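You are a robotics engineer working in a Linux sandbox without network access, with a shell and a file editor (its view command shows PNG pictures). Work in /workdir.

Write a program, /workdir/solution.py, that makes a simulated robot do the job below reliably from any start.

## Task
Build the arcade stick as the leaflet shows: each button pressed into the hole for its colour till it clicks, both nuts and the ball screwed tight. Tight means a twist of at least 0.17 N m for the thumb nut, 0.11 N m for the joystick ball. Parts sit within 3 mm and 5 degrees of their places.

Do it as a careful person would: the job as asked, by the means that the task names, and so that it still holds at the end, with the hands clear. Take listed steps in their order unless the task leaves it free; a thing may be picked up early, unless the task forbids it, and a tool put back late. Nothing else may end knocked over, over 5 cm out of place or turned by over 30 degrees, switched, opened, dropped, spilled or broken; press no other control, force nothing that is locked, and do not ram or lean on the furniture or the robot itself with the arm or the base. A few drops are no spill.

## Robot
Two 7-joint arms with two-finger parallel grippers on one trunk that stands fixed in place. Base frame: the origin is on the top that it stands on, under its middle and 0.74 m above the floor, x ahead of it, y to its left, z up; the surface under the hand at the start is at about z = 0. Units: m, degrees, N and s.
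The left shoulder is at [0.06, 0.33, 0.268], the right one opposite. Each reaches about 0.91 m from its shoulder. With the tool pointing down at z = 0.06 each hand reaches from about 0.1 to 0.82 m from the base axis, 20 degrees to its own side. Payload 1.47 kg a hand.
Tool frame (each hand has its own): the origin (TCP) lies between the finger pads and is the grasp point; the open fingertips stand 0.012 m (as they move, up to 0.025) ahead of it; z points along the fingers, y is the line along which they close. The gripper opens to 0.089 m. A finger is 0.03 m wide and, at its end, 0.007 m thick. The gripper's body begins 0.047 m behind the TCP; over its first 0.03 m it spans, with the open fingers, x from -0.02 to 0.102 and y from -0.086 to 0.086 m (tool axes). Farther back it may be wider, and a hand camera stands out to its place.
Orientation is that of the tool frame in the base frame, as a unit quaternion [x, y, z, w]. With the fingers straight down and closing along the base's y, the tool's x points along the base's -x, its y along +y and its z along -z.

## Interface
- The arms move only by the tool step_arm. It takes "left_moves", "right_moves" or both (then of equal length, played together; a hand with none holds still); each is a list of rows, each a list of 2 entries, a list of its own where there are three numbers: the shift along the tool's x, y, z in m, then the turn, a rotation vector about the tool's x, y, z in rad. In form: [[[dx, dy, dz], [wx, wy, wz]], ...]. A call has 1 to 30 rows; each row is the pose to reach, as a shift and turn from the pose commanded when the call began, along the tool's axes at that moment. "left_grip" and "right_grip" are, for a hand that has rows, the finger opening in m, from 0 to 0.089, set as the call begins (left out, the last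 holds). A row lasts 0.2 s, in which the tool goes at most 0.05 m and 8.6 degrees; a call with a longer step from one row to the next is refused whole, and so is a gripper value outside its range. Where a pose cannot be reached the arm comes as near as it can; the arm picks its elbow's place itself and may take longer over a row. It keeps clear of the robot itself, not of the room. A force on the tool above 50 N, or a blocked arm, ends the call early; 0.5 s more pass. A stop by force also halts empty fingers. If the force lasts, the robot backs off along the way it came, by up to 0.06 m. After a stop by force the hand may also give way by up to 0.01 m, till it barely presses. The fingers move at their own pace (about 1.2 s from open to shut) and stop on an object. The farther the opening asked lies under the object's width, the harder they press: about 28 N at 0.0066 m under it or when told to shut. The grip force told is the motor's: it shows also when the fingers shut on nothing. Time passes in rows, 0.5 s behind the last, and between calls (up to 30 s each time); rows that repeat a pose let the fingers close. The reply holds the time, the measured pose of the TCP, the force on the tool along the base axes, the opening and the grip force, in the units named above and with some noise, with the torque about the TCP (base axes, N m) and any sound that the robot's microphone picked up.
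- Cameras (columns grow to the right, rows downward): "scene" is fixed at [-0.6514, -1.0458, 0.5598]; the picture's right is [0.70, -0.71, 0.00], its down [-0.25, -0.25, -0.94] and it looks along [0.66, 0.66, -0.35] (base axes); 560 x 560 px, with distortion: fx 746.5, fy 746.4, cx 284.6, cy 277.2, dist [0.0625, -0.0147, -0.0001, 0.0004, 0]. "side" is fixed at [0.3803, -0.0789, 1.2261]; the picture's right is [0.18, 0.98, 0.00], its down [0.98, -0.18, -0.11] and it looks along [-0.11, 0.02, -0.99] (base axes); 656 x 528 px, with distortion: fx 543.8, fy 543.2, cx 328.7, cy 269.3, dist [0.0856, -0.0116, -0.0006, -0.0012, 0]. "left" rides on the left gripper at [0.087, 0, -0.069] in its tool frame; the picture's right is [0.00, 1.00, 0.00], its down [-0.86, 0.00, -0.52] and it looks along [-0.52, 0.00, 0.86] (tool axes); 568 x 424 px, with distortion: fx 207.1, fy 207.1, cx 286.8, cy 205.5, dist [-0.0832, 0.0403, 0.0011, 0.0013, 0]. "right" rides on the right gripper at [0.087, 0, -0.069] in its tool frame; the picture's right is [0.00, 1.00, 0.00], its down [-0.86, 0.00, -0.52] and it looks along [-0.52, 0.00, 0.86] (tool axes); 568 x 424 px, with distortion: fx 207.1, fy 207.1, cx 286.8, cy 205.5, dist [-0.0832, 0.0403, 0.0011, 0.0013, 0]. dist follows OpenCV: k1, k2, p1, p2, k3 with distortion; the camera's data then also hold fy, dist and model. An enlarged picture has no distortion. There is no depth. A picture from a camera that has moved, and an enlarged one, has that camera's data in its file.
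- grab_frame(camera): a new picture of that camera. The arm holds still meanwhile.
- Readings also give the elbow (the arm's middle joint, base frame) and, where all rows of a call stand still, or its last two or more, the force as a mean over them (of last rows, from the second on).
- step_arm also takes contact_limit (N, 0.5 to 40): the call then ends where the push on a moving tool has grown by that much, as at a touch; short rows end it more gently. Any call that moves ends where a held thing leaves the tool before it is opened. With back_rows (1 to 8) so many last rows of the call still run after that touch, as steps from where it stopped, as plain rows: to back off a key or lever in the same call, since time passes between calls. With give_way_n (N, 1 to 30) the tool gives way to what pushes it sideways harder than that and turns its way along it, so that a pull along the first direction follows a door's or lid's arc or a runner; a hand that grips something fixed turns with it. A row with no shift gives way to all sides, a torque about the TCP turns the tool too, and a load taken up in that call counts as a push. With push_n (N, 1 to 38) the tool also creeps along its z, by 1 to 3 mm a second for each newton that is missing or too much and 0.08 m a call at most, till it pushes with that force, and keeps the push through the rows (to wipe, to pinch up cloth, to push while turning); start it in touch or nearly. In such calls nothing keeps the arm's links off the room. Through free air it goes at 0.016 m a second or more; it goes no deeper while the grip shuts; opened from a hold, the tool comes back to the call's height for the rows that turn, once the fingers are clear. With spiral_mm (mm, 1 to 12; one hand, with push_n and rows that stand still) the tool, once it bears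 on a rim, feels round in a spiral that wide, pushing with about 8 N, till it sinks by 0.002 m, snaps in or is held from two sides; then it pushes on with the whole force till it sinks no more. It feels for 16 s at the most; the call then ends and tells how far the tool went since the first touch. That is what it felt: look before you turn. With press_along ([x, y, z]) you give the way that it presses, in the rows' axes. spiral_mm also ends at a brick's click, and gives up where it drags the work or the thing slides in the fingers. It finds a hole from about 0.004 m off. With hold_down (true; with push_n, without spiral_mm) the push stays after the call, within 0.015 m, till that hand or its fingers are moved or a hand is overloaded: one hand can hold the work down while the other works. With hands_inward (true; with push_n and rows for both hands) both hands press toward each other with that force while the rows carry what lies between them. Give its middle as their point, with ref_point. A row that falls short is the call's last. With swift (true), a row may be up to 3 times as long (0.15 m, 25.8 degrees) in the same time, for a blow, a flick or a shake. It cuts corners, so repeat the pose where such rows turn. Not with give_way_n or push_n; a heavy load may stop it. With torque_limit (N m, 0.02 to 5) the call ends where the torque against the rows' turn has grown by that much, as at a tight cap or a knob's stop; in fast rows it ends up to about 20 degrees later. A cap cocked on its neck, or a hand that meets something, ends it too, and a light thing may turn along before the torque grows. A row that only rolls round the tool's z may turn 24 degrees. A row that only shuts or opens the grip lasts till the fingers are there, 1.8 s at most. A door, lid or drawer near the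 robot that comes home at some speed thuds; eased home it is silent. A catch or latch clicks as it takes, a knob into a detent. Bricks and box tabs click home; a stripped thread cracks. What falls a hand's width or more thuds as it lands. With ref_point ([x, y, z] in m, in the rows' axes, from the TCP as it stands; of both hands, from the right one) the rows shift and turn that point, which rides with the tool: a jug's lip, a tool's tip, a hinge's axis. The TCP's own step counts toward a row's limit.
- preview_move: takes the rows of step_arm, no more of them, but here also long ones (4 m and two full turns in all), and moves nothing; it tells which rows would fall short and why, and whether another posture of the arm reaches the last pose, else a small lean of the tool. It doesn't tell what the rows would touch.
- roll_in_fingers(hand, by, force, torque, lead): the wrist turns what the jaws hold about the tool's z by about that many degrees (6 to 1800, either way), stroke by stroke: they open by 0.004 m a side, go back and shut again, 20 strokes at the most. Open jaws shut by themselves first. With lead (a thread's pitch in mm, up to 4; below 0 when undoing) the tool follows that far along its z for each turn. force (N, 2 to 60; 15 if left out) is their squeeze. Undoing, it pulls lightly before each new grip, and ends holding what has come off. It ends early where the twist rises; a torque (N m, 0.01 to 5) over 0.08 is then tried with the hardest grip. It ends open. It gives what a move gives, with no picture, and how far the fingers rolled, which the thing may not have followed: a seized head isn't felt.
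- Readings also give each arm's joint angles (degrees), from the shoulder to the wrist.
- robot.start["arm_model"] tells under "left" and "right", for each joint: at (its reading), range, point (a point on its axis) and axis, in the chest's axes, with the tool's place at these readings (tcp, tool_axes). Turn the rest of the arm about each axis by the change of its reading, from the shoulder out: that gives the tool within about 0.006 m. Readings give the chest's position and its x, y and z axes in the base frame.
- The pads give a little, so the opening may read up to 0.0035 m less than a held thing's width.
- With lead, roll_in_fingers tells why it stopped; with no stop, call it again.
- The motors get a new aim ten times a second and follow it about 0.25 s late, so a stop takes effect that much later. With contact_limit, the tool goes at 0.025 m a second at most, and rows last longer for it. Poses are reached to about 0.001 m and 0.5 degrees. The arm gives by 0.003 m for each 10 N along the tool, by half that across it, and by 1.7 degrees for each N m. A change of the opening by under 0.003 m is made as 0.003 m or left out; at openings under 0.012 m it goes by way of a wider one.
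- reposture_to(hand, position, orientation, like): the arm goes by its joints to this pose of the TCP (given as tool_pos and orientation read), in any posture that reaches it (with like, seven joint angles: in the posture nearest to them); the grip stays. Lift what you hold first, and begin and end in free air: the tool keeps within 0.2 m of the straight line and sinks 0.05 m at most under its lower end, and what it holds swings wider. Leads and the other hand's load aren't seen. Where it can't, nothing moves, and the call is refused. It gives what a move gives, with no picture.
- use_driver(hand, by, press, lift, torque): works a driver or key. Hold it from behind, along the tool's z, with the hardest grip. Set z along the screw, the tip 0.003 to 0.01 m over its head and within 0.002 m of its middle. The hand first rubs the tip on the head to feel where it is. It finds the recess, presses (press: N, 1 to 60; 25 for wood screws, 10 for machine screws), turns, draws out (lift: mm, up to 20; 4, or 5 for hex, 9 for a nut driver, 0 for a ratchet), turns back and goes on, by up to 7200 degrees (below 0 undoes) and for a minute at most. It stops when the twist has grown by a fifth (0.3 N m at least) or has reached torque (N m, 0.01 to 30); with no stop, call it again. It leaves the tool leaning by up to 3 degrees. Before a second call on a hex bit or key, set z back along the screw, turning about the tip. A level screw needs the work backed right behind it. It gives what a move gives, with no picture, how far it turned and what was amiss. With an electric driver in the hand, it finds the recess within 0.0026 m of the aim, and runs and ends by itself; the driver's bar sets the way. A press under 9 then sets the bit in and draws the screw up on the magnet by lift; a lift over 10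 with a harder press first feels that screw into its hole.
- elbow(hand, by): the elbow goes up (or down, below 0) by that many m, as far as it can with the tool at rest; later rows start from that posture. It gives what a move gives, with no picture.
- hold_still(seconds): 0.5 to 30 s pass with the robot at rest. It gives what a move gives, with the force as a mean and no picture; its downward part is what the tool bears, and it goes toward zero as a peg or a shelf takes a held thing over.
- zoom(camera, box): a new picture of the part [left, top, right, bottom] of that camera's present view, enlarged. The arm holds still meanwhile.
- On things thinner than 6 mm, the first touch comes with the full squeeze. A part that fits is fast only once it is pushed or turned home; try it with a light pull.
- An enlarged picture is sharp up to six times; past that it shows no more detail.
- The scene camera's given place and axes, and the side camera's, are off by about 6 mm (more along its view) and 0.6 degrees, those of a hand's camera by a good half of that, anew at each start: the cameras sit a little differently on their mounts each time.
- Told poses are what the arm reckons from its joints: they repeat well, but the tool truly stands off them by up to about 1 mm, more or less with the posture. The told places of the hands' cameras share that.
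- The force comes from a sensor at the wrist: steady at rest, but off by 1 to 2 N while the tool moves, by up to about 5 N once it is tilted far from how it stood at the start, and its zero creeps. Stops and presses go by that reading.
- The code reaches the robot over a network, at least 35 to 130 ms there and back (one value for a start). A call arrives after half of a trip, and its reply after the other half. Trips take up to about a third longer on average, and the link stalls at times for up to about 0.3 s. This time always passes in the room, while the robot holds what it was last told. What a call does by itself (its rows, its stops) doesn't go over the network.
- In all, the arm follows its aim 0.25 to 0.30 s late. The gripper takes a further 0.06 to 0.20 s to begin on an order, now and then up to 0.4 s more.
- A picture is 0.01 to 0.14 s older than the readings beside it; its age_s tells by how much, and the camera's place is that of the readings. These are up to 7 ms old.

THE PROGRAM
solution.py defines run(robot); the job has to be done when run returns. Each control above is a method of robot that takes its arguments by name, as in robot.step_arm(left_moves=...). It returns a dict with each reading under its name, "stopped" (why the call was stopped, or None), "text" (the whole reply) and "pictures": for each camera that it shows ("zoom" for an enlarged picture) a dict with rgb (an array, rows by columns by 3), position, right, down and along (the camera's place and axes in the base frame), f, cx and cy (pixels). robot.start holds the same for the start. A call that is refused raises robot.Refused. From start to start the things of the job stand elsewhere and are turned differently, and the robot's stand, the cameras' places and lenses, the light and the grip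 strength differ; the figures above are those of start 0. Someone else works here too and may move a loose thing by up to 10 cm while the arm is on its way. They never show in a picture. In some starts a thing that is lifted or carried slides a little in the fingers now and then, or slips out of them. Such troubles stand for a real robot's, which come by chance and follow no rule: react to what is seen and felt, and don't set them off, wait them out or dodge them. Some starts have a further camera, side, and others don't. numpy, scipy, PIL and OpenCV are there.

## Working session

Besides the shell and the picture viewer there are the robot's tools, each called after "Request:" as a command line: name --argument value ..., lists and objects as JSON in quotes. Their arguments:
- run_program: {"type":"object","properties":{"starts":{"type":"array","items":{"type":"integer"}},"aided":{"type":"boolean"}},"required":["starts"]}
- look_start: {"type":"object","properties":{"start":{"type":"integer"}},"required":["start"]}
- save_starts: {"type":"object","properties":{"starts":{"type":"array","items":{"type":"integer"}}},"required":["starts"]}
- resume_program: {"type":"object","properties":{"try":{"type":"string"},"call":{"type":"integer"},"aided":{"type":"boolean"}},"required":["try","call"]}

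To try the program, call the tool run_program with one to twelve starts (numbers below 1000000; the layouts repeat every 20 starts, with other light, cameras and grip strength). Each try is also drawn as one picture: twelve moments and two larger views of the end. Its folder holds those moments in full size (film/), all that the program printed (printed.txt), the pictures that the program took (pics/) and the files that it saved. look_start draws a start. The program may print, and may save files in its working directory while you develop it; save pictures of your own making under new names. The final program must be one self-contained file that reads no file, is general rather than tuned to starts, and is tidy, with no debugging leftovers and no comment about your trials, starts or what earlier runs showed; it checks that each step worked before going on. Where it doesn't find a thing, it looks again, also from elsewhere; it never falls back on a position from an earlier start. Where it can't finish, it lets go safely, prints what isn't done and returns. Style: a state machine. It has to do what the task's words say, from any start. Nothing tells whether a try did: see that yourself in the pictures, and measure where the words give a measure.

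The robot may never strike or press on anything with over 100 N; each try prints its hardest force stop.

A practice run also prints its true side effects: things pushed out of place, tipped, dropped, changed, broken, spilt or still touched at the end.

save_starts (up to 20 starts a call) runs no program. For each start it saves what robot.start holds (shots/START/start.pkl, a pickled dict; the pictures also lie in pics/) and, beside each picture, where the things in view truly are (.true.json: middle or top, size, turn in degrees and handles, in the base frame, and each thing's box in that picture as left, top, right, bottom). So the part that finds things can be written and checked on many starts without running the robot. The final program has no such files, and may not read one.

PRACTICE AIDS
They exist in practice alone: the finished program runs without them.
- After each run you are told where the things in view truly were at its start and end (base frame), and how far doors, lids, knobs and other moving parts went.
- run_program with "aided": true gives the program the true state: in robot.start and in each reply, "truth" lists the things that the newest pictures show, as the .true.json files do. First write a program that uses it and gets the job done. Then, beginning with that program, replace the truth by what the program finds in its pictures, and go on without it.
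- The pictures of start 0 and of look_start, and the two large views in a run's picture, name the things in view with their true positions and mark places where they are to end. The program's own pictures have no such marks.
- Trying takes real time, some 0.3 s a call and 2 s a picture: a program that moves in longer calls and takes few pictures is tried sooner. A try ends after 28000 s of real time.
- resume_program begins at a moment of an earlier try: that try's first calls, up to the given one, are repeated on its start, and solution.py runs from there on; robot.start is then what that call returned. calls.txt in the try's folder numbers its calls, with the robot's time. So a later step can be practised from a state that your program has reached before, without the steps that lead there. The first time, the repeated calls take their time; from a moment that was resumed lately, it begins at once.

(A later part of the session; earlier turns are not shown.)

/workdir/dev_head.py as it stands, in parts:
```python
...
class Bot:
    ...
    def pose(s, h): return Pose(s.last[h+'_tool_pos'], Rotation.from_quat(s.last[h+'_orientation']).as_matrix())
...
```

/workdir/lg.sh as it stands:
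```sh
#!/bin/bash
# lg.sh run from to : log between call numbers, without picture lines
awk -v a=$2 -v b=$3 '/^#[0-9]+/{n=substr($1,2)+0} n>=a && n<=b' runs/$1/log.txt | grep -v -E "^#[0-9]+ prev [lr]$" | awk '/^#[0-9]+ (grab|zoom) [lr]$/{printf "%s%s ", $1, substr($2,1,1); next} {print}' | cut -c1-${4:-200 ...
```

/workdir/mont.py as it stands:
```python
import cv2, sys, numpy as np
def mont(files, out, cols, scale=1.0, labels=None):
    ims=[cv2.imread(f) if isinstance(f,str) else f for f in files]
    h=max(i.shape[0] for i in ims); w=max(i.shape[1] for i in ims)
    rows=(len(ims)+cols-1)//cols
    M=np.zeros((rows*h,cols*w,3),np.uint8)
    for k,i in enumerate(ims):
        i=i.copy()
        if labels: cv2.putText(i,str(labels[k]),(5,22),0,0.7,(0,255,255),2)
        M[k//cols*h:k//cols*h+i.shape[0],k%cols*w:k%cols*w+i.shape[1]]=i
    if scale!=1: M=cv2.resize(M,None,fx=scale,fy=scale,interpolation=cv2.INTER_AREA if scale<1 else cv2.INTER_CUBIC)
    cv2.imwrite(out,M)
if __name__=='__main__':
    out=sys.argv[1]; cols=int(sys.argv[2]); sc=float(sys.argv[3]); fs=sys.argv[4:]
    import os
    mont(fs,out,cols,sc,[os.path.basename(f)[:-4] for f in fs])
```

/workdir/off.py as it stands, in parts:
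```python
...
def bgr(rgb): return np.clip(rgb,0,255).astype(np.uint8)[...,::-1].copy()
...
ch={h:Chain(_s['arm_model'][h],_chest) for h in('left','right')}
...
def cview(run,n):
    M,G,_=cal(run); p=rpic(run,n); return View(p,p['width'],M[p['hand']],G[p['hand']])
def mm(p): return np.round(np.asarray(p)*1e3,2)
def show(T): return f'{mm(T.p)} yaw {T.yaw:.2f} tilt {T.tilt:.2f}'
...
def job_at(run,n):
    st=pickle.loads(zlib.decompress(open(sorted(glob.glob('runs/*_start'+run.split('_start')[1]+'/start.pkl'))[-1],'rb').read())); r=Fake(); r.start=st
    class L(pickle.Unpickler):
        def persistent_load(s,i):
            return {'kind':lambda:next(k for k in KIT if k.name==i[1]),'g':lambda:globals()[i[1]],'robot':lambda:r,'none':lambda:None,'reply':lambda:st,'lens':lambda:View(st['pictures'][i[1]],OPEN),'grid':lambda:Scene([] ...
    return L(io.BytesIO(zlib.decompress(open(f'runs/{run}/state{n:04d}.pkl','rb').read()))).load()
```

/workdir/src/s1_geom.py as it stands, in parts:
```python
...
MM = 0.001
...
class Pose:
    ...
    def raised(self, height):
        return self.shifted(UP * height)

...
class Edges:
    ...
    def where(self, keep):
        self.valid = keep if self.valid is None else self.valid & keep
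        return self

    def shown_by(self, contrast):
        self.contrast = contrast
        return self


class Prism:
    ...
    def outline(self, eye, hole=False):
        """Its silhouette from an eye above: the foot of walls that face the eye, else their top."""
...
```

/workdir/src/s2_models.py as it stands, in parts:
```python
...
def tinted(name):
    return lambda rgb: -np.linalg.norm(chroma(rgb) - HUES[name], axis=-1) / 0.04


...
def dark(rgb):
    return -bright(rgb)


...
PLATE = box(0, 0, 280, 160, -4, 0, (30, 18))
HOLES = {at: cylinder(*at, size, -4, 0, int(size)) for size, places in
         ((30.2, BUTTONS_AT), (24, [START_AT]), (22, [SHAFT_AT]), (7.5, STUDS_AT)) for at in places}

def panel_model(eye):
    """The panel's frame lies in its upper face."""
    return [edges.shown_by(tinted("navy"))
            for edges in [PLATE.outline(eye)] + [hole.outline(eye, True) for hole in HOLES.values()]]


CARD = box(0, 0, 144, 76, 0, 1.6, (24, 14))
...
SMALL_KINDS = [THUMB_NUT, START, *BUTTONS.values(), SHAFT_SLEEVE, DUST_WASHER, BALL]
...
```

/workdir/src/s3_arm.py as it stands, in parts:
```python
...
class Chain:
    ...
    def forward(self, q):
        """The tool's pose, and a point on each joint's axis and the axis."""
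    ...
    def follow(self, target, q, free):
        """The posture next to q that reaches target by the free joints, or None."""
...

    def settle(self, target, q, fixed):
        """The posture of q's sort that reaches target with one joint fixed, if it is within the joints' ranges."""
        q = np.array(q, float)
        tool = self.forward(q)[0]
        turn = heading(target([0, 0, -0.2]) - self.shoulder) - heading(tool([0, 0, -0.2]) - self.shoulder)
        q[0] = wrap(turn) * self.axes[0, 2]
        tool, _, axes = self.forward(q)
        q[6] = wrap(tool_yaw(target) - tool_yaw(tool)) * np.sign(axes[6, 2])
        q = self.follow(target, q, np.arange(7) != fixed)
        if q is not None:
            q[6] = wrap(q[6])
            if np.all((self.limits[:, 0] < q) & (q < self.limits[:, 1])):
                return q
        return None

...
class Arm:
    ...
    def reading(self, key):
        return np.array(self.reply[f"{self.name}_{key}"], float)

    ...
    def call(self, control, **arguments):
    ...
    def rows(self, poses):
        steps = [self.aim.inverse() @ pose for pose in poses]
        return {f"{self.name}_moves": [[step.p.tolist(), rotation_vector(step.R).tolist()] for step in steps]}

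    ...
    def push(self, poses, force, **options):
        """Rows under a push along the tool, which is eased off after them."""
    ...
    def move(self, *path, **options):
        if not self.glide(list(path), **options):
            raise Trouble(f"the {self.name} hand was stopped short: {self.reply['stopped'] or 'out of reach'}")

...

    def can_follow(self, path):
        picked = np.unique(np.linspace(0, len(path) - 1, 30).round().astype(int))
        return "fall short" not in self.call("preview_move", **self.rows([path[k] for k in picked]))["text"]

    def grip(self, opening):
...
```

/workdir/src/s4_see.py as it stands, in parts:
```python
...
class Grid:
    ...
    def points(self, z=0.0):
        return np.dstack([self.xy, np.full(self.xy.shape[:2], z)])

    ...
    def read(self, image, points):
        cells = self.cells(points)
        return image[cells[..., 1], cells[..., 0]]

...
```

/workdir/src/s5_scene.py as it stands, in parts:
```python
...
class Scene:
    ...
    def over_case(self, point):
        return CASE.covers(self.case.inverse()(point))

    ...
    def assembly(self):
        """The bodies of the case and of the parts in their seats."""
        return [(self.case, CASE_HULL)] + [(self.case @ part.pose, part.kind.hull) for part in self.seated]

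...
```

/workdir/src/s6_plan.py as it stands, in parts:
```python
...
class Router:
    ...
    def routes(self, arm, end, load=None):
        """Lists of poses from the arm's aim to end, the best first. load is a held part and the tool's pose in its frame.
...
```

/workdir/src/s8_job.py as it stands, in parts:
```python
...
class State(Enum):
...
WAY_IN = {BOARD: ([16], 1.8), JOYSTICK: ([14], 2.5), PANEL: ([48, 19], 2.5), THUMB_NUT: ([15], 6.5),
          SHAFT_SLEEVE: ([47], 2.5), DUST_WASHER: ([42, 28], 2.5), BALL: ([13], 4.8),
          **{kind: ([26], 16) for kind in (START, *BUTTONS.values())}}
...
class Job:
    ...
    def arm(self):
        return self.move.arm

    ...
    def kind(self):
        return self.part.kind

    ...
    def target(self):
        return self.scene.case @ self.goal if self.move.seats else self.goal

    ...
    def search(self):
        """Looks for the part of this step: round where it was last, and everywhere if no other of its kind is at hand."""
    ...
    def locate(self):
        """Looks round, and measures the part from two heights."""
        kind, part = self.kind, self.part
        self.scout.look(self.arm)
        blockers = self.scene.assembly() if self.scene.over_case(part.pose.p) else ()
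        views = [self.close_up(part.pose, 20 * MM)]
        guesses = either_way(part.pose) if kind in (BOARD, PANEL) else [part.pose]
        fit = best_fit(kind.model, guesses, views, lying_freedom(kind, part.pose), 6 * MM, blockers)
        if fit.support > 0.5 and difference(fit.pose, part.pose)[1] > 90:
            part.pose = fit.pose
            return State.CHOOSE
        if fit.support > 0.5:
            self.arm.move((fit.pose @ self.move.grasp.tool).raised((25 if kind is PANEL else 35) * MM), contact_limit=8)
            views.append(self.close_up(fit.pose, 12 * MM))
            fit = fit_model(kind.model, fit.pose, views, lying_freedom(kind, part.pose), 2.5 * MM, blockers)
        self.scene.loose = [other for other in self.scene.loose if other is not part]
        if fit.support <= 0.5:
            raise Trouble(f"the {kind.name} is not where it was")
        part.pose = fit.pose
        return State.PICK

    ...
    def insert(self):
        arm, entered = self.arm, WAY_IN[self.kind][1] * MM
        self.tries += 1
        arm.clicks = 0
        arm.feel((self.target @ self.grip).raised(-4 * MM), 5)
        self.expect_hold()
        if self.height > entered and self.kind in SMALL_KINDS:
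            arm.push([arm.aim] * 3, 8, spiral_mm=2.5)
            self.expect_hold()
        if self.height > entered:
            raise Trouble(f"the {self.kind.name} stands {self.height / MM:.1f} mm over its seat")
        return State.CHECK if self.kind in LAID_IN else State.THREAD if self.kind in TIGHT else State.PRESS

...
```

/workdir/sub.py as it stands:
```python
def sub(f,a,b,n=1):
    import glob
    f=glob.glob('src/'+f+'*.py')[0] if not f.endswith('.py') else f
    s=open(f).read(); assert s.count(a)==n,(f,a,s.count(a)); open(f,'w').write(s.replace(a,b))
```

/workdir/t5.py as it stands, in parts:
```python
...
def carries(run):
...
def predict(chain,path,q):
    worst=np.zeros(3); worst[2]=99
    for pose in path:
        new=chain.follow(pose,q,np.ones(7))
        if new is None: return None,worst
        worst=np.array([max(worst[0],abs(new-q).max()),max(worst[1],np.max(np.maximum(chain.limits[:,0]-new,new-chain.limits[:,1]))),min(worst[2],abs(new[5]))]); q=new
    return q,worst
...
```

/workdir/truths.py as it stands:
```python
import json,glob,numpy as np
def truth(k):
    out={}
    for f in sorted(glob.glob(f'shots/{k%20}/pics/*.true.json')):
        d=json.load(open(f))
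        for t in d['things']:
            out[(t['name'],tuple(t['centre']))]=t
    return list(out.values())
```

```bash
cd /workdir && ./lg.sh 034_start88 125 151 210; ./lg.sh 034_start85 129 161 210
```

```text
#125z >>  fit locate joystick [480.6 232.8   1. ] yaw 105.7 tilt 0.0 moved [-0.   0.1  0.2] sup 0.93 n 200
== PICK after #125 
#126 153s step l lim=6 p 480.3,232.9,42.7 q 12,12,1,137,-1,31,-61 F 0,0,0 w 73.6/0 
#127 155s step l grip=0.0 p 480.4,232.9,42.9 q 12,12,1,137,-1,31,-61 F 0,0,0 w 54.1/28 
#128 156s step l lim=12 p 480.1,233.0,55.1 q 12,10,1,137,-1,33,-61 F 0,0,-1 w 54.1/27 
#129z >>  fit measure_grip joystick [479.1 232.5  13.1] yaw 105.3 tilt 0.1 moved [-0.3  1.1 -0.1] sup 0.86 n 79
== CARRY after #129 
#131 161s step l  p 291.5,236.0,64.6 q 18,-25,5,172,3,34,-70 F 0,0,-1 w 54.1/28 
== ALIGN after #131 
#132 162s step l  p 291.5,235.9,64.6 q 18,-25,5,172,3,34,-70 F 0,0,-1 w 54.1/28 
#133g #134z >>  fit measure_grip joystick [289.7 236.7  23. ] yaw 90.0 tilt 1.6 moved [0.8 0.7 0.5] sup 0.86 n 79
>>  fit measure_case case [297.6 151.6   0.3] yaw -90.4 tilt 0.0 moved [-0.4 -0.8  0.3] sup 0.86 n 151
#135 163s step l  p 291.8,237.4,62.3 q 19,-26,3,173,4,32,-72 F 0,0,-1 w 54.1/28 
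== INSERT after #135 
#136 164s step l lim=5 p 291.4,237.3,59.2 q 19,-25,3,173,4,31,-72 F 0,0,-1 w 54.1/28 stopped in row 1 (left hand): TOUCH
!! TROUBLE insert the joystick stands 9.3 mm over its seat
== RECOVER after #136 foot [0.3 0.1 9.3]
#137 165s step l lim=8 p 291.8,237.3,65.5 q 19,-27,3,173,4,33,-72 F 0,0,-1 w 54.1/28 
== ALIGN after #137 
#138 166s step l  p 291.6,236.2,63.8 q 19,-26,3,173,4,33,-72 F 0,0,-1 w 54.1/28 
#139g #140z >>  fit measure_grip joystick [289.3 236.6  23.5] yaw 90.3 tilt 1.9 moved [0.6 0.6 1.3] sup 0.66 n 61
>>  fit measure_case case [297.5 151.5   0.4] yaw -90.5 tilt 0.0 moved [ 0.1 -0.2  0.4] sup 0.83 n 142
#141 168s step l  p 291.8,237.5,60.9 q 20,-26,2,173,5,31,-75 F -2,-1,1 w 54.1/28 
== INSERT after #141 
#142 169s step l lim=5 p 292.0,237.3,61.2 q 20,-26,1,173,5,31,-75 F 0,0,-1 w 54.1/27 stopped in row 1 (left hand): TOUCH
!! TROUBLE insert the joystick stands 12.5 mm over its seat
== RECOVER after #142 foot [ 0.2  0.2 12.5]
#143 170s step l lim=8 p 292.4,237.2,67.0 q 20,-27,1,173,5,33,-76 F 0,0,-1 w 54.1/27 
== ALIGN after #143 
#144 171s step l  p 292.1,237.4,62.4 q 20,-26,1,174,5,31,-76 F 0,0,-1 w 54.1/28 
#145g #146z >>  fit measure_grip joystick [291.6 234.5  20.7] yaw 87.9 tilt 3.4 moved [-1.9 -1.3 -1.4] sup 0.78 n 72
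>>  fit measure_case case [297.7 151.5   0.2] yaw -90.4 tilt 0.0 moved [0.  0.2 0.2] sup 0.86 n 149
#147 172s step l  p 291.6,237.0,61.6 q 18,-25,4,172,3,32,-70 F 0,0,-1 w 54.1/28 
== INSERT after #147 
#148 174s step l lim=5 p 291.6,236.6,50.6 q 19,-22,4,173,3,29,-70 F 1,0,0 w 54.1/28 stopped in row 2 (left hand): TOUCH
== CHECK after #148 foot [-0.6 -0.3  0.6]
#149 175s step l grip=0.0661 p 291.6,236.6,50.5 q 19,-22,4,173,3,29,-70 F 0,0,0 w 66.3/0 
#150 177s step l  p 291.4,237.0,131.1 q 19,-39,4,167,3,52,-70 F 0,0,0 w 66.3/0 
#151z >>  fit check joystick [290.7 236.8   8.5] yaw 89.6 tilt 0.0 moved [ 0.2 -0.4  0.2] sup 0.75 n 67
== CHOOSE after #151 
== APPROACH after #151 panel left cost 4.3 seats True swing -60 from [276.4 498.2  29.7] yaw -115.5 tilt 0.0 to [297.7 151.5  50.2] yaw -90.4 tilt 0.0
#129z >>  fit measure_grip joystick [407.2  23.   11.8] yaw -141.0 tilt 0.4 moved [0.1 0.7 0.6] sup 0.83 n 83
== CARRY after #129 
#131 171s step r  p 239.8,-14.6,64.1 q 50,-2,10,151,2,32,-32 F 1,0,-1 w 54.1/27 
== ALIGN after #131 
#132 172s step r  p 239.9,-14.6,64.2 q 50,-2,10,151,2,32,-32 F 0,0,-1 w 54.1/27 
#133g #134z >>  fit measure_grip joystick [239.9 -14.7  22.8] yaw -89.7 tilt 0.4 moved [ 0.3 -0.3 -0. ] sup 0.82 n 84
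>>  fit measure_case case [248.6 -99.9   0.1] yaw -90.5 tilt 0.0 moved [ 0.2 -0.2  0.1] sup 0.90 n 111
#135 174s step r  p 240.7,-15.1,61.8 q 50,-2,10,151,1,31,-31 F 0,1,-1 w 54.1/27 
== INSERT after #135 
#136 175s step r lim=5 p 241.2,-14.6,58.2 q 50,-1,10,151,1,30,-31 F 1,0,-1 w 54.1/28 stopped in row 1 (right hand): TOUCH
!! TROUBLE insert the joystick stands 8.6 mm over its seat
== RECOVER after #136 foot [0.  0.2 8.6]
#137 176s step r lim=8 p 240.8,-14.9,64.0 q 50,-2,10,151,1,31,-31 F 0,0,-1 w 54.1/28 
== ALIGN after #137 
#138 177s step r  p 241.0,-14.8,63.3 q 50,-2,10,151,1,30,-31 F 0,-0,-1 w 54.1/28 
#139g #140z >>  fit measure_grip joystick [241.7 -14.5  21.6] yaw -90.7 tilt 0.4 moved [-0.2  0.3 -0.2] sup 0.81 n 83
>>  fit measure_case case [248.7 -99.6  -0.1] yaw -90.5 tilt 0.0 moved [-0.3  0.  -0.1] sup 0.88 n 108
#141 178s step r  p 241.0,-14.9,60.8 q 50,-2,10,151,2,30,-32 F 0,0,-1 w 54.1/28 
== INSERT after #141 
#142 180s step r lim=5 p 241.2,-15.1,57.4 q 50,-1,10,151,2,29,-32 F 0,1,-1 w 54.1/28 stopped in row 1 (right hand): TOUCH
!! TROUBLE insert the joystick stands 7.8 mm over its seat
== RECOVER after #142 foot [0.1 0.2 7.8]
#143 181s step r lim=8 p 240.3,-14.7,63.6 q 50,-2,10,151,2,31,-32 F 0,0,-1 w 54.1/27 
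== ALIGN after #143 
#144 182s step r  p 240.2,-14.6,64.1 q 50,-2,11,151,1,31,-30 F 0,0,-2 w 54.1/28 
#145g #146z >>  fit measure_grip joystick [240.7 -14.6  22.8] yaw -90.7 tilt 0.2 moved [-0.1 -0.2  0.4] sup 0.80 n 82
>>  fit measure_case case [248.7 -99.6   0.1] yaw -90.5 tilt 0.0 moved [-0.1  0.1  0.1] sup 0.88 n 108
#147 183s step r  p 240.2,-14.8,61.7 q 50,-2,11,151,1,31,-30 F 0,0,-1 w 54.1/27 
== INSERT after #147 
#148 184s step r lim=5 p 240.8,-14.2,58.6 q 49,-1,11,151,1,30,-30 F 0,0,-2 w 54.1/28 stopped in row 1 (right hand): TOUCH
!! TROUBLE insert the joystick stands 9.2 mm over its seat
== RECOVER after #148 foot [-0.4 -0.1  9.2]
#149 186s step r lim=8 p 240.9,-14.5,64.6 q 49,-2,11,150,1,32,-30 F 0,0,-1 w 54.1/27 
== CARRY after #149 
#151 191s step r  p 409.3,59.4,55.1 q 42,24,6,116,-3,40,-40 F 1,-0,-1 w 54.1/27 
== SET_DOWN after #151 
#152 192s step r lim=4 p 409.9,60.5,47.4 q 42,25,6,116,-3,39,-39 F -1,-0,1 w 54.1/28 stopped in row 1 (right hand): TOUCH
#153 194s step r grip=0.0661 p 409.5,59.5,47.4 q 42,25,6,116,-3,39,-40 F 0,0,-0 w 66.5/0 
#154 195s step r  p 409.5,60.0,127.2 q 42,17,7,113,-2,50,-40 F 1,0,0 w 66.5/0 
== SEARCH after #154 
#156 198s step r  p 340.1,-18.0,199.8 q 40,-8,8,130,2,57,-43 F 0,0,0 w 66.5/0 
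#157 200s repo r  p 407.3,57.4,200.1 q 46,11,2,108,-1,61,1 F 0,0,-0 w 66.5/0 
#158g #159z #160z >>  add joystick [409.5  58.9  -1.2] yaw -0.9 tilt 0.0
#161z == CHOOSE after #161 
== APPROACH after #161 joystick left cost 0.2 seats True swing 0.0 from [409.5  58.9  -1.2] yaw 89.1 tilt 0.0 to [241.5 -14.5   8.1] yaw 89.5 tilt 0.0
```

```bash
cd /workdir && cat t5.py; python3 - <<'E'
from sub import sub
sub('s2','''def panel_model(eye):
    """The panel's frame lies in its upper face."""
    return [edges.shown_by(tinted("navy"))
            for edges in [PLATE.outline(eye)] + [hole.outline(eye, True) for hole in HOLES.values()]]
''','''def panel_model(eye):
    """The panel's frame lies in its upper face. Its edge mirrors the table, and is then dark rather than blue."""
    navy, foot = tinted("navy"), PLATE.outline(eye).points[:, 2] < 0
    return ([PLATE.outline(eye).where(~foot).shown_by(navy), PLATE.outline(eye).where(foot).shown_by(lambda rgb: navy(rgb) + dark(rgb))]
            + [hole.outline(eye, True).shown_by(navy) for hole in HOLES.values()])
''')
sub('s8','''        if self.height > entered and self.kind in SMALL_KINDS:
            arm.push([arm.aim] * 3, 8, spiral_mm=2.5)''','''        if self.height > entered:
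            arm.push([arm.aim] * 3, 8, spiral_mm=2.5)''')
sub('s8','''        blockers = self.scene.assembly() if self.scene.over_case(part.pose.p) else ()
''','''        blockers = self.scene.assembly()
''')
E
grep -n "^def find_plate" -A45 src/s4_see.py | head -80
```

```text
exec(open('off.py').read())
import sys
def carries(run):
    L=open(f'runs/{run}/log.txt').read().split('\n'); q={}
    for i,l in enumerate(L):
        m=re.match(r'#(\d+) \d+s \w+ ([lr]) .*? q (\S+)',l)
        if m: q[m[2]]=np.array(m[3].split(','),float)
        m=re.match(r'== CARRY after #(\d+)',l)
        if m:
            rest=[]
            for l2 in L[i+1:]:
                if l2.startswith('=='): break
                rest.append(l2)
            yield int(m[1]),dict(q),rest
def predict(chain,path,q):
    worst=np.zeros(3); worst[2]=99
    for pose in path:
        new=chain.follow(pose,q,np.ones(7))
        if new is None: return None,worst
        worst=np.array([max(worst[0],abs(new-q).max()),max(worst[1],np.max(np.maximum(chain.limits[:,0]-new,new-chain.limits[:,1]))),min(worst[2],abs(new[5]))]); q=new
    return q,worst
if __name__=='__main__':
  for run in sys.argv[1:]:
    for n,q,rest in carries(run):
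        try: job=job_at(run,n)
        except Exception as e: continue
        if job.state is not State.CARRY: continue
        arm=job.arm; arm.reply=dict(arm.reply); arm.reply[f'{arm.name}_width']=job.move.grasp.width
        h=(WAY_IN[job.kind][0][0] if job.move.seats else 14)*MM
        path=job.pilot.router.routes(arm,(job.target@job.grip).raised(h),(job.part,job.grip))[0]
        p,w=predict(arm.chain,path,q[arm.name[0]])
        real=[re.search(r' q (\S+)',l)[1] for l in rest if ' q ' in l]
        flag='PREV' if any('fall short' in l for l in rest) else ''
        print(n,job.kind.name[:8],arm.name[0],'pred',None if p is None else ','.join(f'{v:.0f}' for v in p),w.round(0),'real',real[-1] if real else None,flag,'repo' if any('repo' in l for l in rest) else '')
133:def find_plate(kind, view, heights, askew):
134-    """The panel or the board, by its hue and size. It lies about level at one of these heights, or may lie askew."""
135-    size = 2 * kind.hull[0].half
136-    tips = [(0, 0)] + askew * [(0, 15), (0, -15), (15, 0), (-15, 0)]
137-    guesses = [guess @ Pose(R=rotation(np.radians([*tip, 0])))
138-               for z in heights for pose, *sides in patches(view, kind.hue, z * MM)
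139-               if np.all(np.abs(sides / size - 1) < (0.25 if askew else 0.14))
140-               for guess in either_way(pose) for tip in tips]
141-    tilt = 8 * (askew or kind is BOARD)
142-    return best_fit(kind.model, guesses, [view], freedom((8, 8, 8), (tilt, tilt, 5)), (12 if askew else 8) * MM)
143-
144-
145-def woodiness(rgb):
146-    """Above zero for wood and below it for paper, metal and plastic; glare cools both."""
147-    return chroma(rgb)[..., 0] - 0.2 + 0.00065 * rgb.mean(axis=-1)
148-
149-
150-def wood_mask(rgb):
151-    rough = cv2.morphologyEx(np.log(rgb.mean(axis=-1) + 8), cv2.MORPH_GRADIENT, disc(2)) > 0.3
152-    rgb = cv2.GaussianBlur(rgb, (0, 0), 0.8)
153-    return (woodiness(rgb) > 0.01) & np.all(np.abs(chroma(rgb)) < [0.36, 0.04], axis=-1) & ~rough
154-
155-
156-def blob_masks(rgb, on_table):
157-    """What may be a part of each hue; grey stands for white, metal and black."""
158-    masks = hue_masks(rgb)
159-    plain = masks["grey"] | masks["wood"]
160-    warmth, greenness = np.moveaxis(chroma(rgb), -1, 0)
161-    masks["red"] |= (warmth > 0.1) & (greenness < -0.05) & ~masks["orange"]
162-    masks["wood"] = plain & (woodiness(rgb) > 0) & ~masks["red"]
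163-    masks["grey"] = plain & ~masks["wood"] & ~masks["red"]
164-    if not on_table:
165-        level = np.log(rgb.mean(axis=-1) + 8)
166-        masks["grey"] &= cv2.morphologyEx(level, cv2.MORPH_TOPHAT, disc(12)) > 0.25
167-    return masks
168-
169-
170-def blobs(view, grid, level, bodies):
171-    """Patches of one hue on the table or on the panel, other than these bodies, as (hue, place, area in square mm)."""
172-    z = level + (3 if level else 15) * MM
173-    rgb, seen = grid.picture(view, z)
174-    grown = [(pose, [solid.grown(2 * MM) for solid in solids]) for pose, solids in bodies]
175-    free = seen & ~behind(grid.points(z), view.pose.p, grown)
176-    masks = blob_masks(rgb, on_table=level == 0)
177-    for hue in ("orange", "teal", "purple", "red", "grey"):
178-        count, labels, stats, centres = cv2.connectedComponentsWithStats(
```

```bash
cd /workdir && python3 - <<'E'
from sub import sub
sub('s3','''    def settle(self, target, q, fixed):''','''    def keeps_up(self, path, q):
        """Whether the joints, moving as little as they can, follow the path inside their ranges and with the elbow up."""
        low, high = np.minimum(self.limits[:, 0], q) - 4, np.maximum(self.limits[:, 1], q) + 4
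        for pose in path:
            q = self.follow(pose, q, np.ones(7))
            if q is None or np.any((q < low) | (q > high)) or self.forward(q)[1][3, 2] < self.shoulder[2] + 0.05:
                return False
        return True

    def settle(self, target, q, fixed):''')
sub('s3','''    def can_follow(self, path):
        picked = np.unique(np.linspace(0, len(path) - 1, 30).round().astype(int))
        return "fall short" not in self.call("preview_move", **self.rows([path[k] for k in picked]))["text"]''','''    def can_follow(self, path):
        picked = [path[k] for k in np.unique(np.linspace(0, len(path) - 1, 30).round().astype(int))]
        return (self.chain.keeps_up(picked, self.reading("joint angles"))
                and "fall short" not in self.call("preview_move", **self.rows(picked))["text"])''')
E
cat > t8.py <<'E'
exec(open('t5.py').read().split("if __name__")[0])
import time
for run in sys.argv[1:]:
    ok=0
    for n,q,rest in carries(run):
        try: job=job_at(run,n)
        except Exception as e: continue
        if job.state is not State.CARRY: continue
        arm=job.arm; arm.reply=dict(arm.reply); arm.reply[f'{arm.name}_width']=job.move.grasp.width
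        h=(WAY_IN[job.kind][0][0] if job.move.seats else 14)*MM
        paths=job.pilot.router.routes(arm,(job.target@job.grip).raised(h),(job.part,job.grip))
        t=time.time(); r=[arm.chain.keeps_up(p+[job.target@job.grip],q[arm.name[0]]) for p in paths]
        if r[0]: ok+=1
        else:
            p,w=predict(arm.chain,paths[0]+[job.target@job.grip],q[arm.name[0]])
            real=[re.search(r' q (\S+)',l)[1] for l in rest if ' q ' in l]
            print(run,n,job.kind.name,r,q[arm.name[0]],None if p is None else p.round(),w.round(),real[-1],'PREV'*any('fall short' in l for l in rest),'repo'*any('repo' in l for l in rest),round(time.time()-t,2))
    print(run,'ok',ok)
E
python3 t8.py 034_start85 034_start86 034_start88 034_start89 027_start65 027_start69; python3 -c "
exec(open('off.py').read()); print(ch['left'].limits.T)"
```

```text
034_start85 ok 14
034_start86 397 start button [False, False, False] [ 49.   7.   6. 145.  -5.  29. 118.] [  -1.   50.  -25.  118. -284.  106.  189.] [ 14. 118.  20.] -79,81,52,118,-161,-38,45   0.04
034_start86 402 start button [False, False, False] [ -80.   80.   52.  119. -161.  -38.   45.] None [14. 28. 38.] -78,79,50,118,-157,-38,41 PREV  0.01
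034_start86 408 start button [False, False, False] [ -78.   78.   51.  119. -157.  -38.   41.] [ -58.   90.   46.   87. -162.  -66.   44.] [ 8.  0. 38.] -76,78,49,118,-154,-39,37   0.0
034_start86 801 washer [False, False, True] [57. 39. -2. 92.  1. 49. -5.] [  20.  -59.  -16.  185.  -17.   54. -129.] [13.  4. 27.] 22,-67,-14,180,-13,66,-129   0.04
034_start86 ok 19
034_start88 176 panel [False, False] [ 71.   9. -78. 154. -30.  58. 151.] [ 78.  31. -48. 120.  27.  88. 173.] [ 7. 10. 60.] 83,26,-54,119,24,93,175   0.02
034_start88 ok 6
034_start89 ok 22
027_start65 ok 0
027_start69 ok 0
[[-167. -108. -167.   -3. -167.  -87. -167.]
 [ 167.  110.  167.  181.  167.  170.  167.]]
```

```bash
cd /workdir && grep -n "def keeps_up" -A9 src/s3_arm.py && python3 - <<'E'
from sub import sub
sub('s3','''"""Whether the joints, moving as little as they can, follow the path inside their ranges and with the elbow up."""
        low, high = np.minimum(self.limits[:, 0], q) - 4, np.maximum(self.limits[:, 1], q) + 4
''','''"""Whether the joints, moving as little as they can, follow the path about in their ranges and with the elbow up."""
        low, high = self.limits[:, 0] - 25, self.limits[:, 1] + 25
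''')
E
python3 t8.py 034_start86 034_start88; ./lg.sh 034_start86 354 397 220
```

```text
52:    def keeps_up(self, path, q):
53-        """Whether the joints, moving as little as they can, follow the path inside their ranges and with the elbow up."""
54-        low, high = np.minimum(self.limits[:, 0], q) - 4, np.maximum(self.limits[:, 1], q) + 4
55-        for pose in path:
56-            q = self.follow(pose, q, np.ones(7))
57-            if q is None or np.any((q < low) | (q > high)) or self.forward(q)[1][3, 2] < self.shoulder[2] + 0.05:
58-                return False
59-        return True
60-
61-    def settle(self, target, q, fixed):
034_start86 397 start button [False, False, False] [ 49.   7.   6. 145.  -5.  29. 118.] [  -1.   50.  -25.  118. -284.  106.  189.] [ 14. 118.  20.] -79,81,52,118,-161,-38,45   0.04
034_start86 402 start button [False, False, False] [ -80.   80.   52.  119. -161.  -38.   45.] None [14. 28. 38.] -78,79,50,118,-157,-38,41 PREV  0.01
034_start86 408 start button [False, False, False] [ -78.   78.   51.  119. -157.  -38.   41.] [ -58.   90.   46.   87. -162.  -66.   44.] [ 8.  0. 38.] -76,78,49,118,-154,-39,37   0.0
034_start86 ok 20
034_start88 ok 7
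#354z >>  fit measure_grip start button [ 230.9 -173.3    3.8] yaw 120.0 tilt 0.0 moved [ 1.   0.5 -1.9] sup 0.72 n 36
>>  fit measure_grip start button [ 230.8 -173.2    3.1] yaw 120.0 tilt 1.4 moved [ 1.2  0.5 -2.6] sup 0.90 n 43
== CARRY after #354 
#356 683s step l  p 293.5,15.0,56.8 q 58,4,-4,145,1,31,9 F 1,-1,-0 w 0.0/20 stopped in row 14 (left hand): the held thing left the tool
!! TROUBLE carry the left hand was stopped short: stopped in row 14 (left hand): the held thing left the tool; the commanded pose is now the measured one
== RECOVER after #356 foot [-49.3 213.1 -23.8]
#357 685s step l grip=0.0255 p 293.6,15.1,56.8 q 58,4,-4,145,1,31,9 F 0,-0,-0 w 26.1/0 
#358 686s step l  p 293.4,14.8,116.8 q 57,-5,-4,142,-0,42,10 F -0,-1,-1 w 26.1/0 
== SEARCH after #358 
#360 688s step l  p 293.6,15.1,200.3 q 56,-13,-3,136,-1,57,10 F 0,-1,-1 w 26.1/0 
#361 689s repo l  p 292.6,15.2,200.0 q 52,-13,1,136,0,58,-0 F 0,-0,-0 w 26.1/0 
#362g #363z >>  add start button [274.   -6.9  10.8] yaw 60.1 tilt 86.6
#364z #365z == CHOOSE after #365 
== APPROACH after #365 start button left cost 15.3 seats False swing 0.0 from [274.   -6.9  10.8] yaw 59.7 tilt 86.6 to [450. 240.   0.] yaw 60.0 tilt 0.0
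#366 696s step l grip=0.047 p 292.5,15.2,200.0 q 52,-13,1,136,0,58,-0 F 0,-1,-1 w 46.9/0 
#367 700s repo l  p 293.0,26.0,200.1 q 24,-8,-1,145,63,74,-135 F 0,-2,-2 w 46.9/0 
#369 701s step l  p 292.7,25.4,115.4 q 24,5,-0,145,69,67,-148 F 0,-2,-2 w 46.9/0 
== LOCATE after #369 
#370g #371z #372z #373z >>  fit locate start button [274.6  -7.1   7.2] yaw 59.3 tilt 81.7 moved [ 3.6 -0.6 -0.1] sup 0.90 n 60
#374 707s step l lim=8 p 293.8,23.1,60.0 q 26,14,1,143,71,60,-153 F 0,-2,-2 w 46.9/0 
#375z >>  fit locate start button [274.6  -7.1   7.5] yaw 59.3 tilt 81.3 moved [-0.3 -0.   0. ] sup 0.89 n 118
== PICK after #375 
#376 709s step l lim=6 p 294.7,22.7,51.6 q 26,15,2,143,71,59,-154 F 0,-2,-2 w 46.9/0 stopped in row 1 (left hand): TOUCH
!! TROUBLE pick the fingers met something on their way to the start button
== RECOVER after #376 
#377 710s step l  p 293.1,23.8,111.4 q 25,4,1,145,66,63,-144 F 0,-2,-2 w 46.9/0 
== SEARCH after #377 
#379 712s step l  p 293.1,23.8,199.4 q 24,-9,1,144,60,71,-131 F 0,-2,-2 w 46.9/0 
#380 715s repo l  p 273.9,-6.8,200.2 q 53,-12,5,134,1,57,-1 F 0,-0,-1 w 46.9/0 
#381g #382z >>  add start button [273.9  -5.9   8.6] yaw 40.1 tilt 84.2
#383z #384z == CHOOSE after #384 
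== APPROACH after #384 start button left cost 12.5 seats False swing 0.0 from [273.9  -5.9   8.6] yaw -121.2 tilt 84.2 to [450. 240.   0.] yaw 90.0 tilt 0.0
#385 724s repo l  p 285.4,13.5,199.6 q 50,-14,4,136,1,57,112 F 0,-0,-0 w 46.9/0 
#387 726s step l  p 285.8,13.9,121.0 q 49,-6,5,143,1,43,112 F 0,-1,-0 w 46.9/0 
== LOCATE after #387 
#388g #389z #390z #391z >>  fit locate start button [274.3  -8.8   8.5] yaw -121.3 tilt 82.8 moved [ 0.1  1.9 -2.3] sup 0.88 n 82
#392 731s step l lim=8 p 286.0,9.9,65.6 q 49,3,6,144,-3,34,116 F 0,-1,-0 w 46.9/0 
#393z >>  fit locate start button [274.5  -7.9  10.4] yaw -121.3 tilt 82.1 moved [ 1.8 -0.3  1.2] sup 0.75 n 135
== PICK after #393 
#394 734s step l lim=6 p 285.5,10.4,33.1 q 49,8,6,145,-6,28,118 F 0,-0,-0 w 46.9/0 
#395 736s step l grip=0.0 p 285.5,10.4,33.2 q 49,8,6,145,-6,28,118 F 0,0,-0 w 27.1/28 
#396 737s step l lim=12 p 285.8,10.4,40.0 q 49,7,6,145,-5,29,118 F 0,-0,-1 w 27.1/28 
#397z >>  fit measure_grip start button [273.8  -8.3  17. ] yaw -121.8 tilt 82.4 moved [-0.6 -0.3 -0.4] sup 0.81 n 63
>>  fit measure_grip start button [273.8  -8.2  17. ] yaw -121.8 tilt 82.3 moved [-0.5 -0.3 -0.3] sup 0.81 n 63
== CARRY after #397 
```

```bash
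cd /workdir && grep -n "^def gripper_skin" -B12 -A22 src/s1_geom.py; cat > t1.py <<'E'
exec(open('off.py').read())
run='034_start86'
j=job_at(run,376); print('case',show(j.scene.case))
for p in j.scene.loose: print(p.kind.name,show(p.pose))
a=j.arm; print(show(a.aim)); T=j.part.pose@j.move.grasp.tool; print(show(T),j.move.grasp.opening)
print(mm(a.chain.forward(np.array([26,15,2,143,71,59,-154.]))[1]))
mont([bgr(cview(run,n).rgb) for n in (362,370,375,381)],'my/a.png',2,1.0)
E
python3 t1.py
```

```text
291-
292-def gripper_solids(opening):
293-    """What may hide things from the hand's own camera, in the tool frame."""
294-    tip = fingertips(opening)
295-    solids = [Box(0, 0, 0.078, 0.112, -0.2, -0.041)]
296-    for side in (1, -1):
297-        solids.append(Box(0, side * (opening / 2 + 4.7 * MM), FINGER_WIDTH + 3 * MM, 9 * MM, -0.05, tip + 1.2 * MM))
298-        solids.append(Box(0, side * (opening / 2 + 9 * MM), 20 * MM, 14 * MM, -0.05, tip - 5 * MM))
299-        solids.append(Box(0, side * (opening / 2 + 22 * MM), 30 * MM, 48 * MM, -0.08, tip - 35 * MM))
300-    return solids
301-
302-
303:def gripper_skin(opening):
304-    """Points on the fingers, their links, the body, the camera and the wrist, in the tool frame."""
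305-    tip = fingertips(opening)
306-    solids = [Box(0, 0, 0.078, 0.112, -0.12, -0.047, (4, 5)), Box(0.081, 0, 0.042, 0.096, -0.08, -0.047, (3, 7)),
307-              Box(0.05, 0, 0.07, 0.04, -0.055, -0.047, (5, 2)), Cylinder(0, 0, 0.1, -0.2, -0.13, 10)]
308-    for side in (1, -1):
309-        solids.append(Box(0, side * (opening / 2 + 3.5 * MM), 31 * MM, 7 * MM, tip - 38 * MM, tip, (6, 2)))
310-        solids.append(Box(0, side * (opening / 2 + 11 * MM), 18 * MM, 8 * MM, tip - 38 * MM, tip - 12 * MM, (3, 1)))
311-        solids.append(Box(0, side * (opening / 2 + 22 * MM), 28 * MM, 44 * MM, tip - 50 * MM, tip - 38 * MM, (3, 4)))
312-    return np.concatenate([solid.skin() for solid in solids])
313-
314-
315-class View:
316-    """One picture of a hand camera. mount is the camera's measured offset from its told pose."""
317-
318-    def __init__(self, picture, opening, mount=np.zeros(6), gains=np.ones(3)):
319-        self.raw = np.asarray(picture["rgb"], np.float32)
320-        self.rgb = self.raw * np.float32(gains)
321-        self.size = np.array(self.raw.shape[1::-1])
322-        axes = np.array([picture["right"], picture["down"], picture["along"]], float).T
323-        self.told = Pose(picture["position"], Rotation.from_matrix(axes).as_matrix())
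324-        self.pose = self.told.nudged(mount)
325-        self.tool = self.told @ CAMERA_IN_TOOL.inverse()
case [247.96 198.91  -0.31] yaw -90.01 tilt 0.00
orange button [476.49 -45.64  -0.5 ] yaw 0.00 tilt 0.00
orange button [339.51 -19.05   0.55] yaw 0.00 tilt 0.00
teal button [ 214.59 -102.9    -1.08] yaw 0.00 tilt 0.00
teal button [ 61.34 232.18  -3.21] yaw 0.00 tilt 0.00
purple button [ 59.37 -67.63  -2.88] yaw 0.00 tilt 0.00
washer [ 407.05 -173.42   19.61] yaw 0.00 tilt 0.00
sleeve [229.35   6.29  -1.99] yaw 0.00 tilt 0.00
white button [163.28 -13.6    0.5 ] yaw 0.00 tilt 0.00
white button [475.68 103.7    0.89] yaw 0.00 tilt 0.00
purple button [ 308.87 -193.45   -0.67] yaw 0.00 tilt 0.00
ball [535.2  -53.87  -1.57] yaw 0.00 tilt 0.00
[294.7  22.7  51.6] yaw -121.15 tilt 124.88
[293.37  23.4   25.55] yaw -121.32 tilt 125.26 0.047
[[ 60.   330.1  268.1 ]
 [ 60.   330.1  268.1 ]
 [128.12 296.88 551.16]
 [172.95 272.96 537.6 ]
 [348.61 176.94 249.1 ]
 [348.61 176.94 249.1 ]
 [355.01 125.33 137.37]]
```

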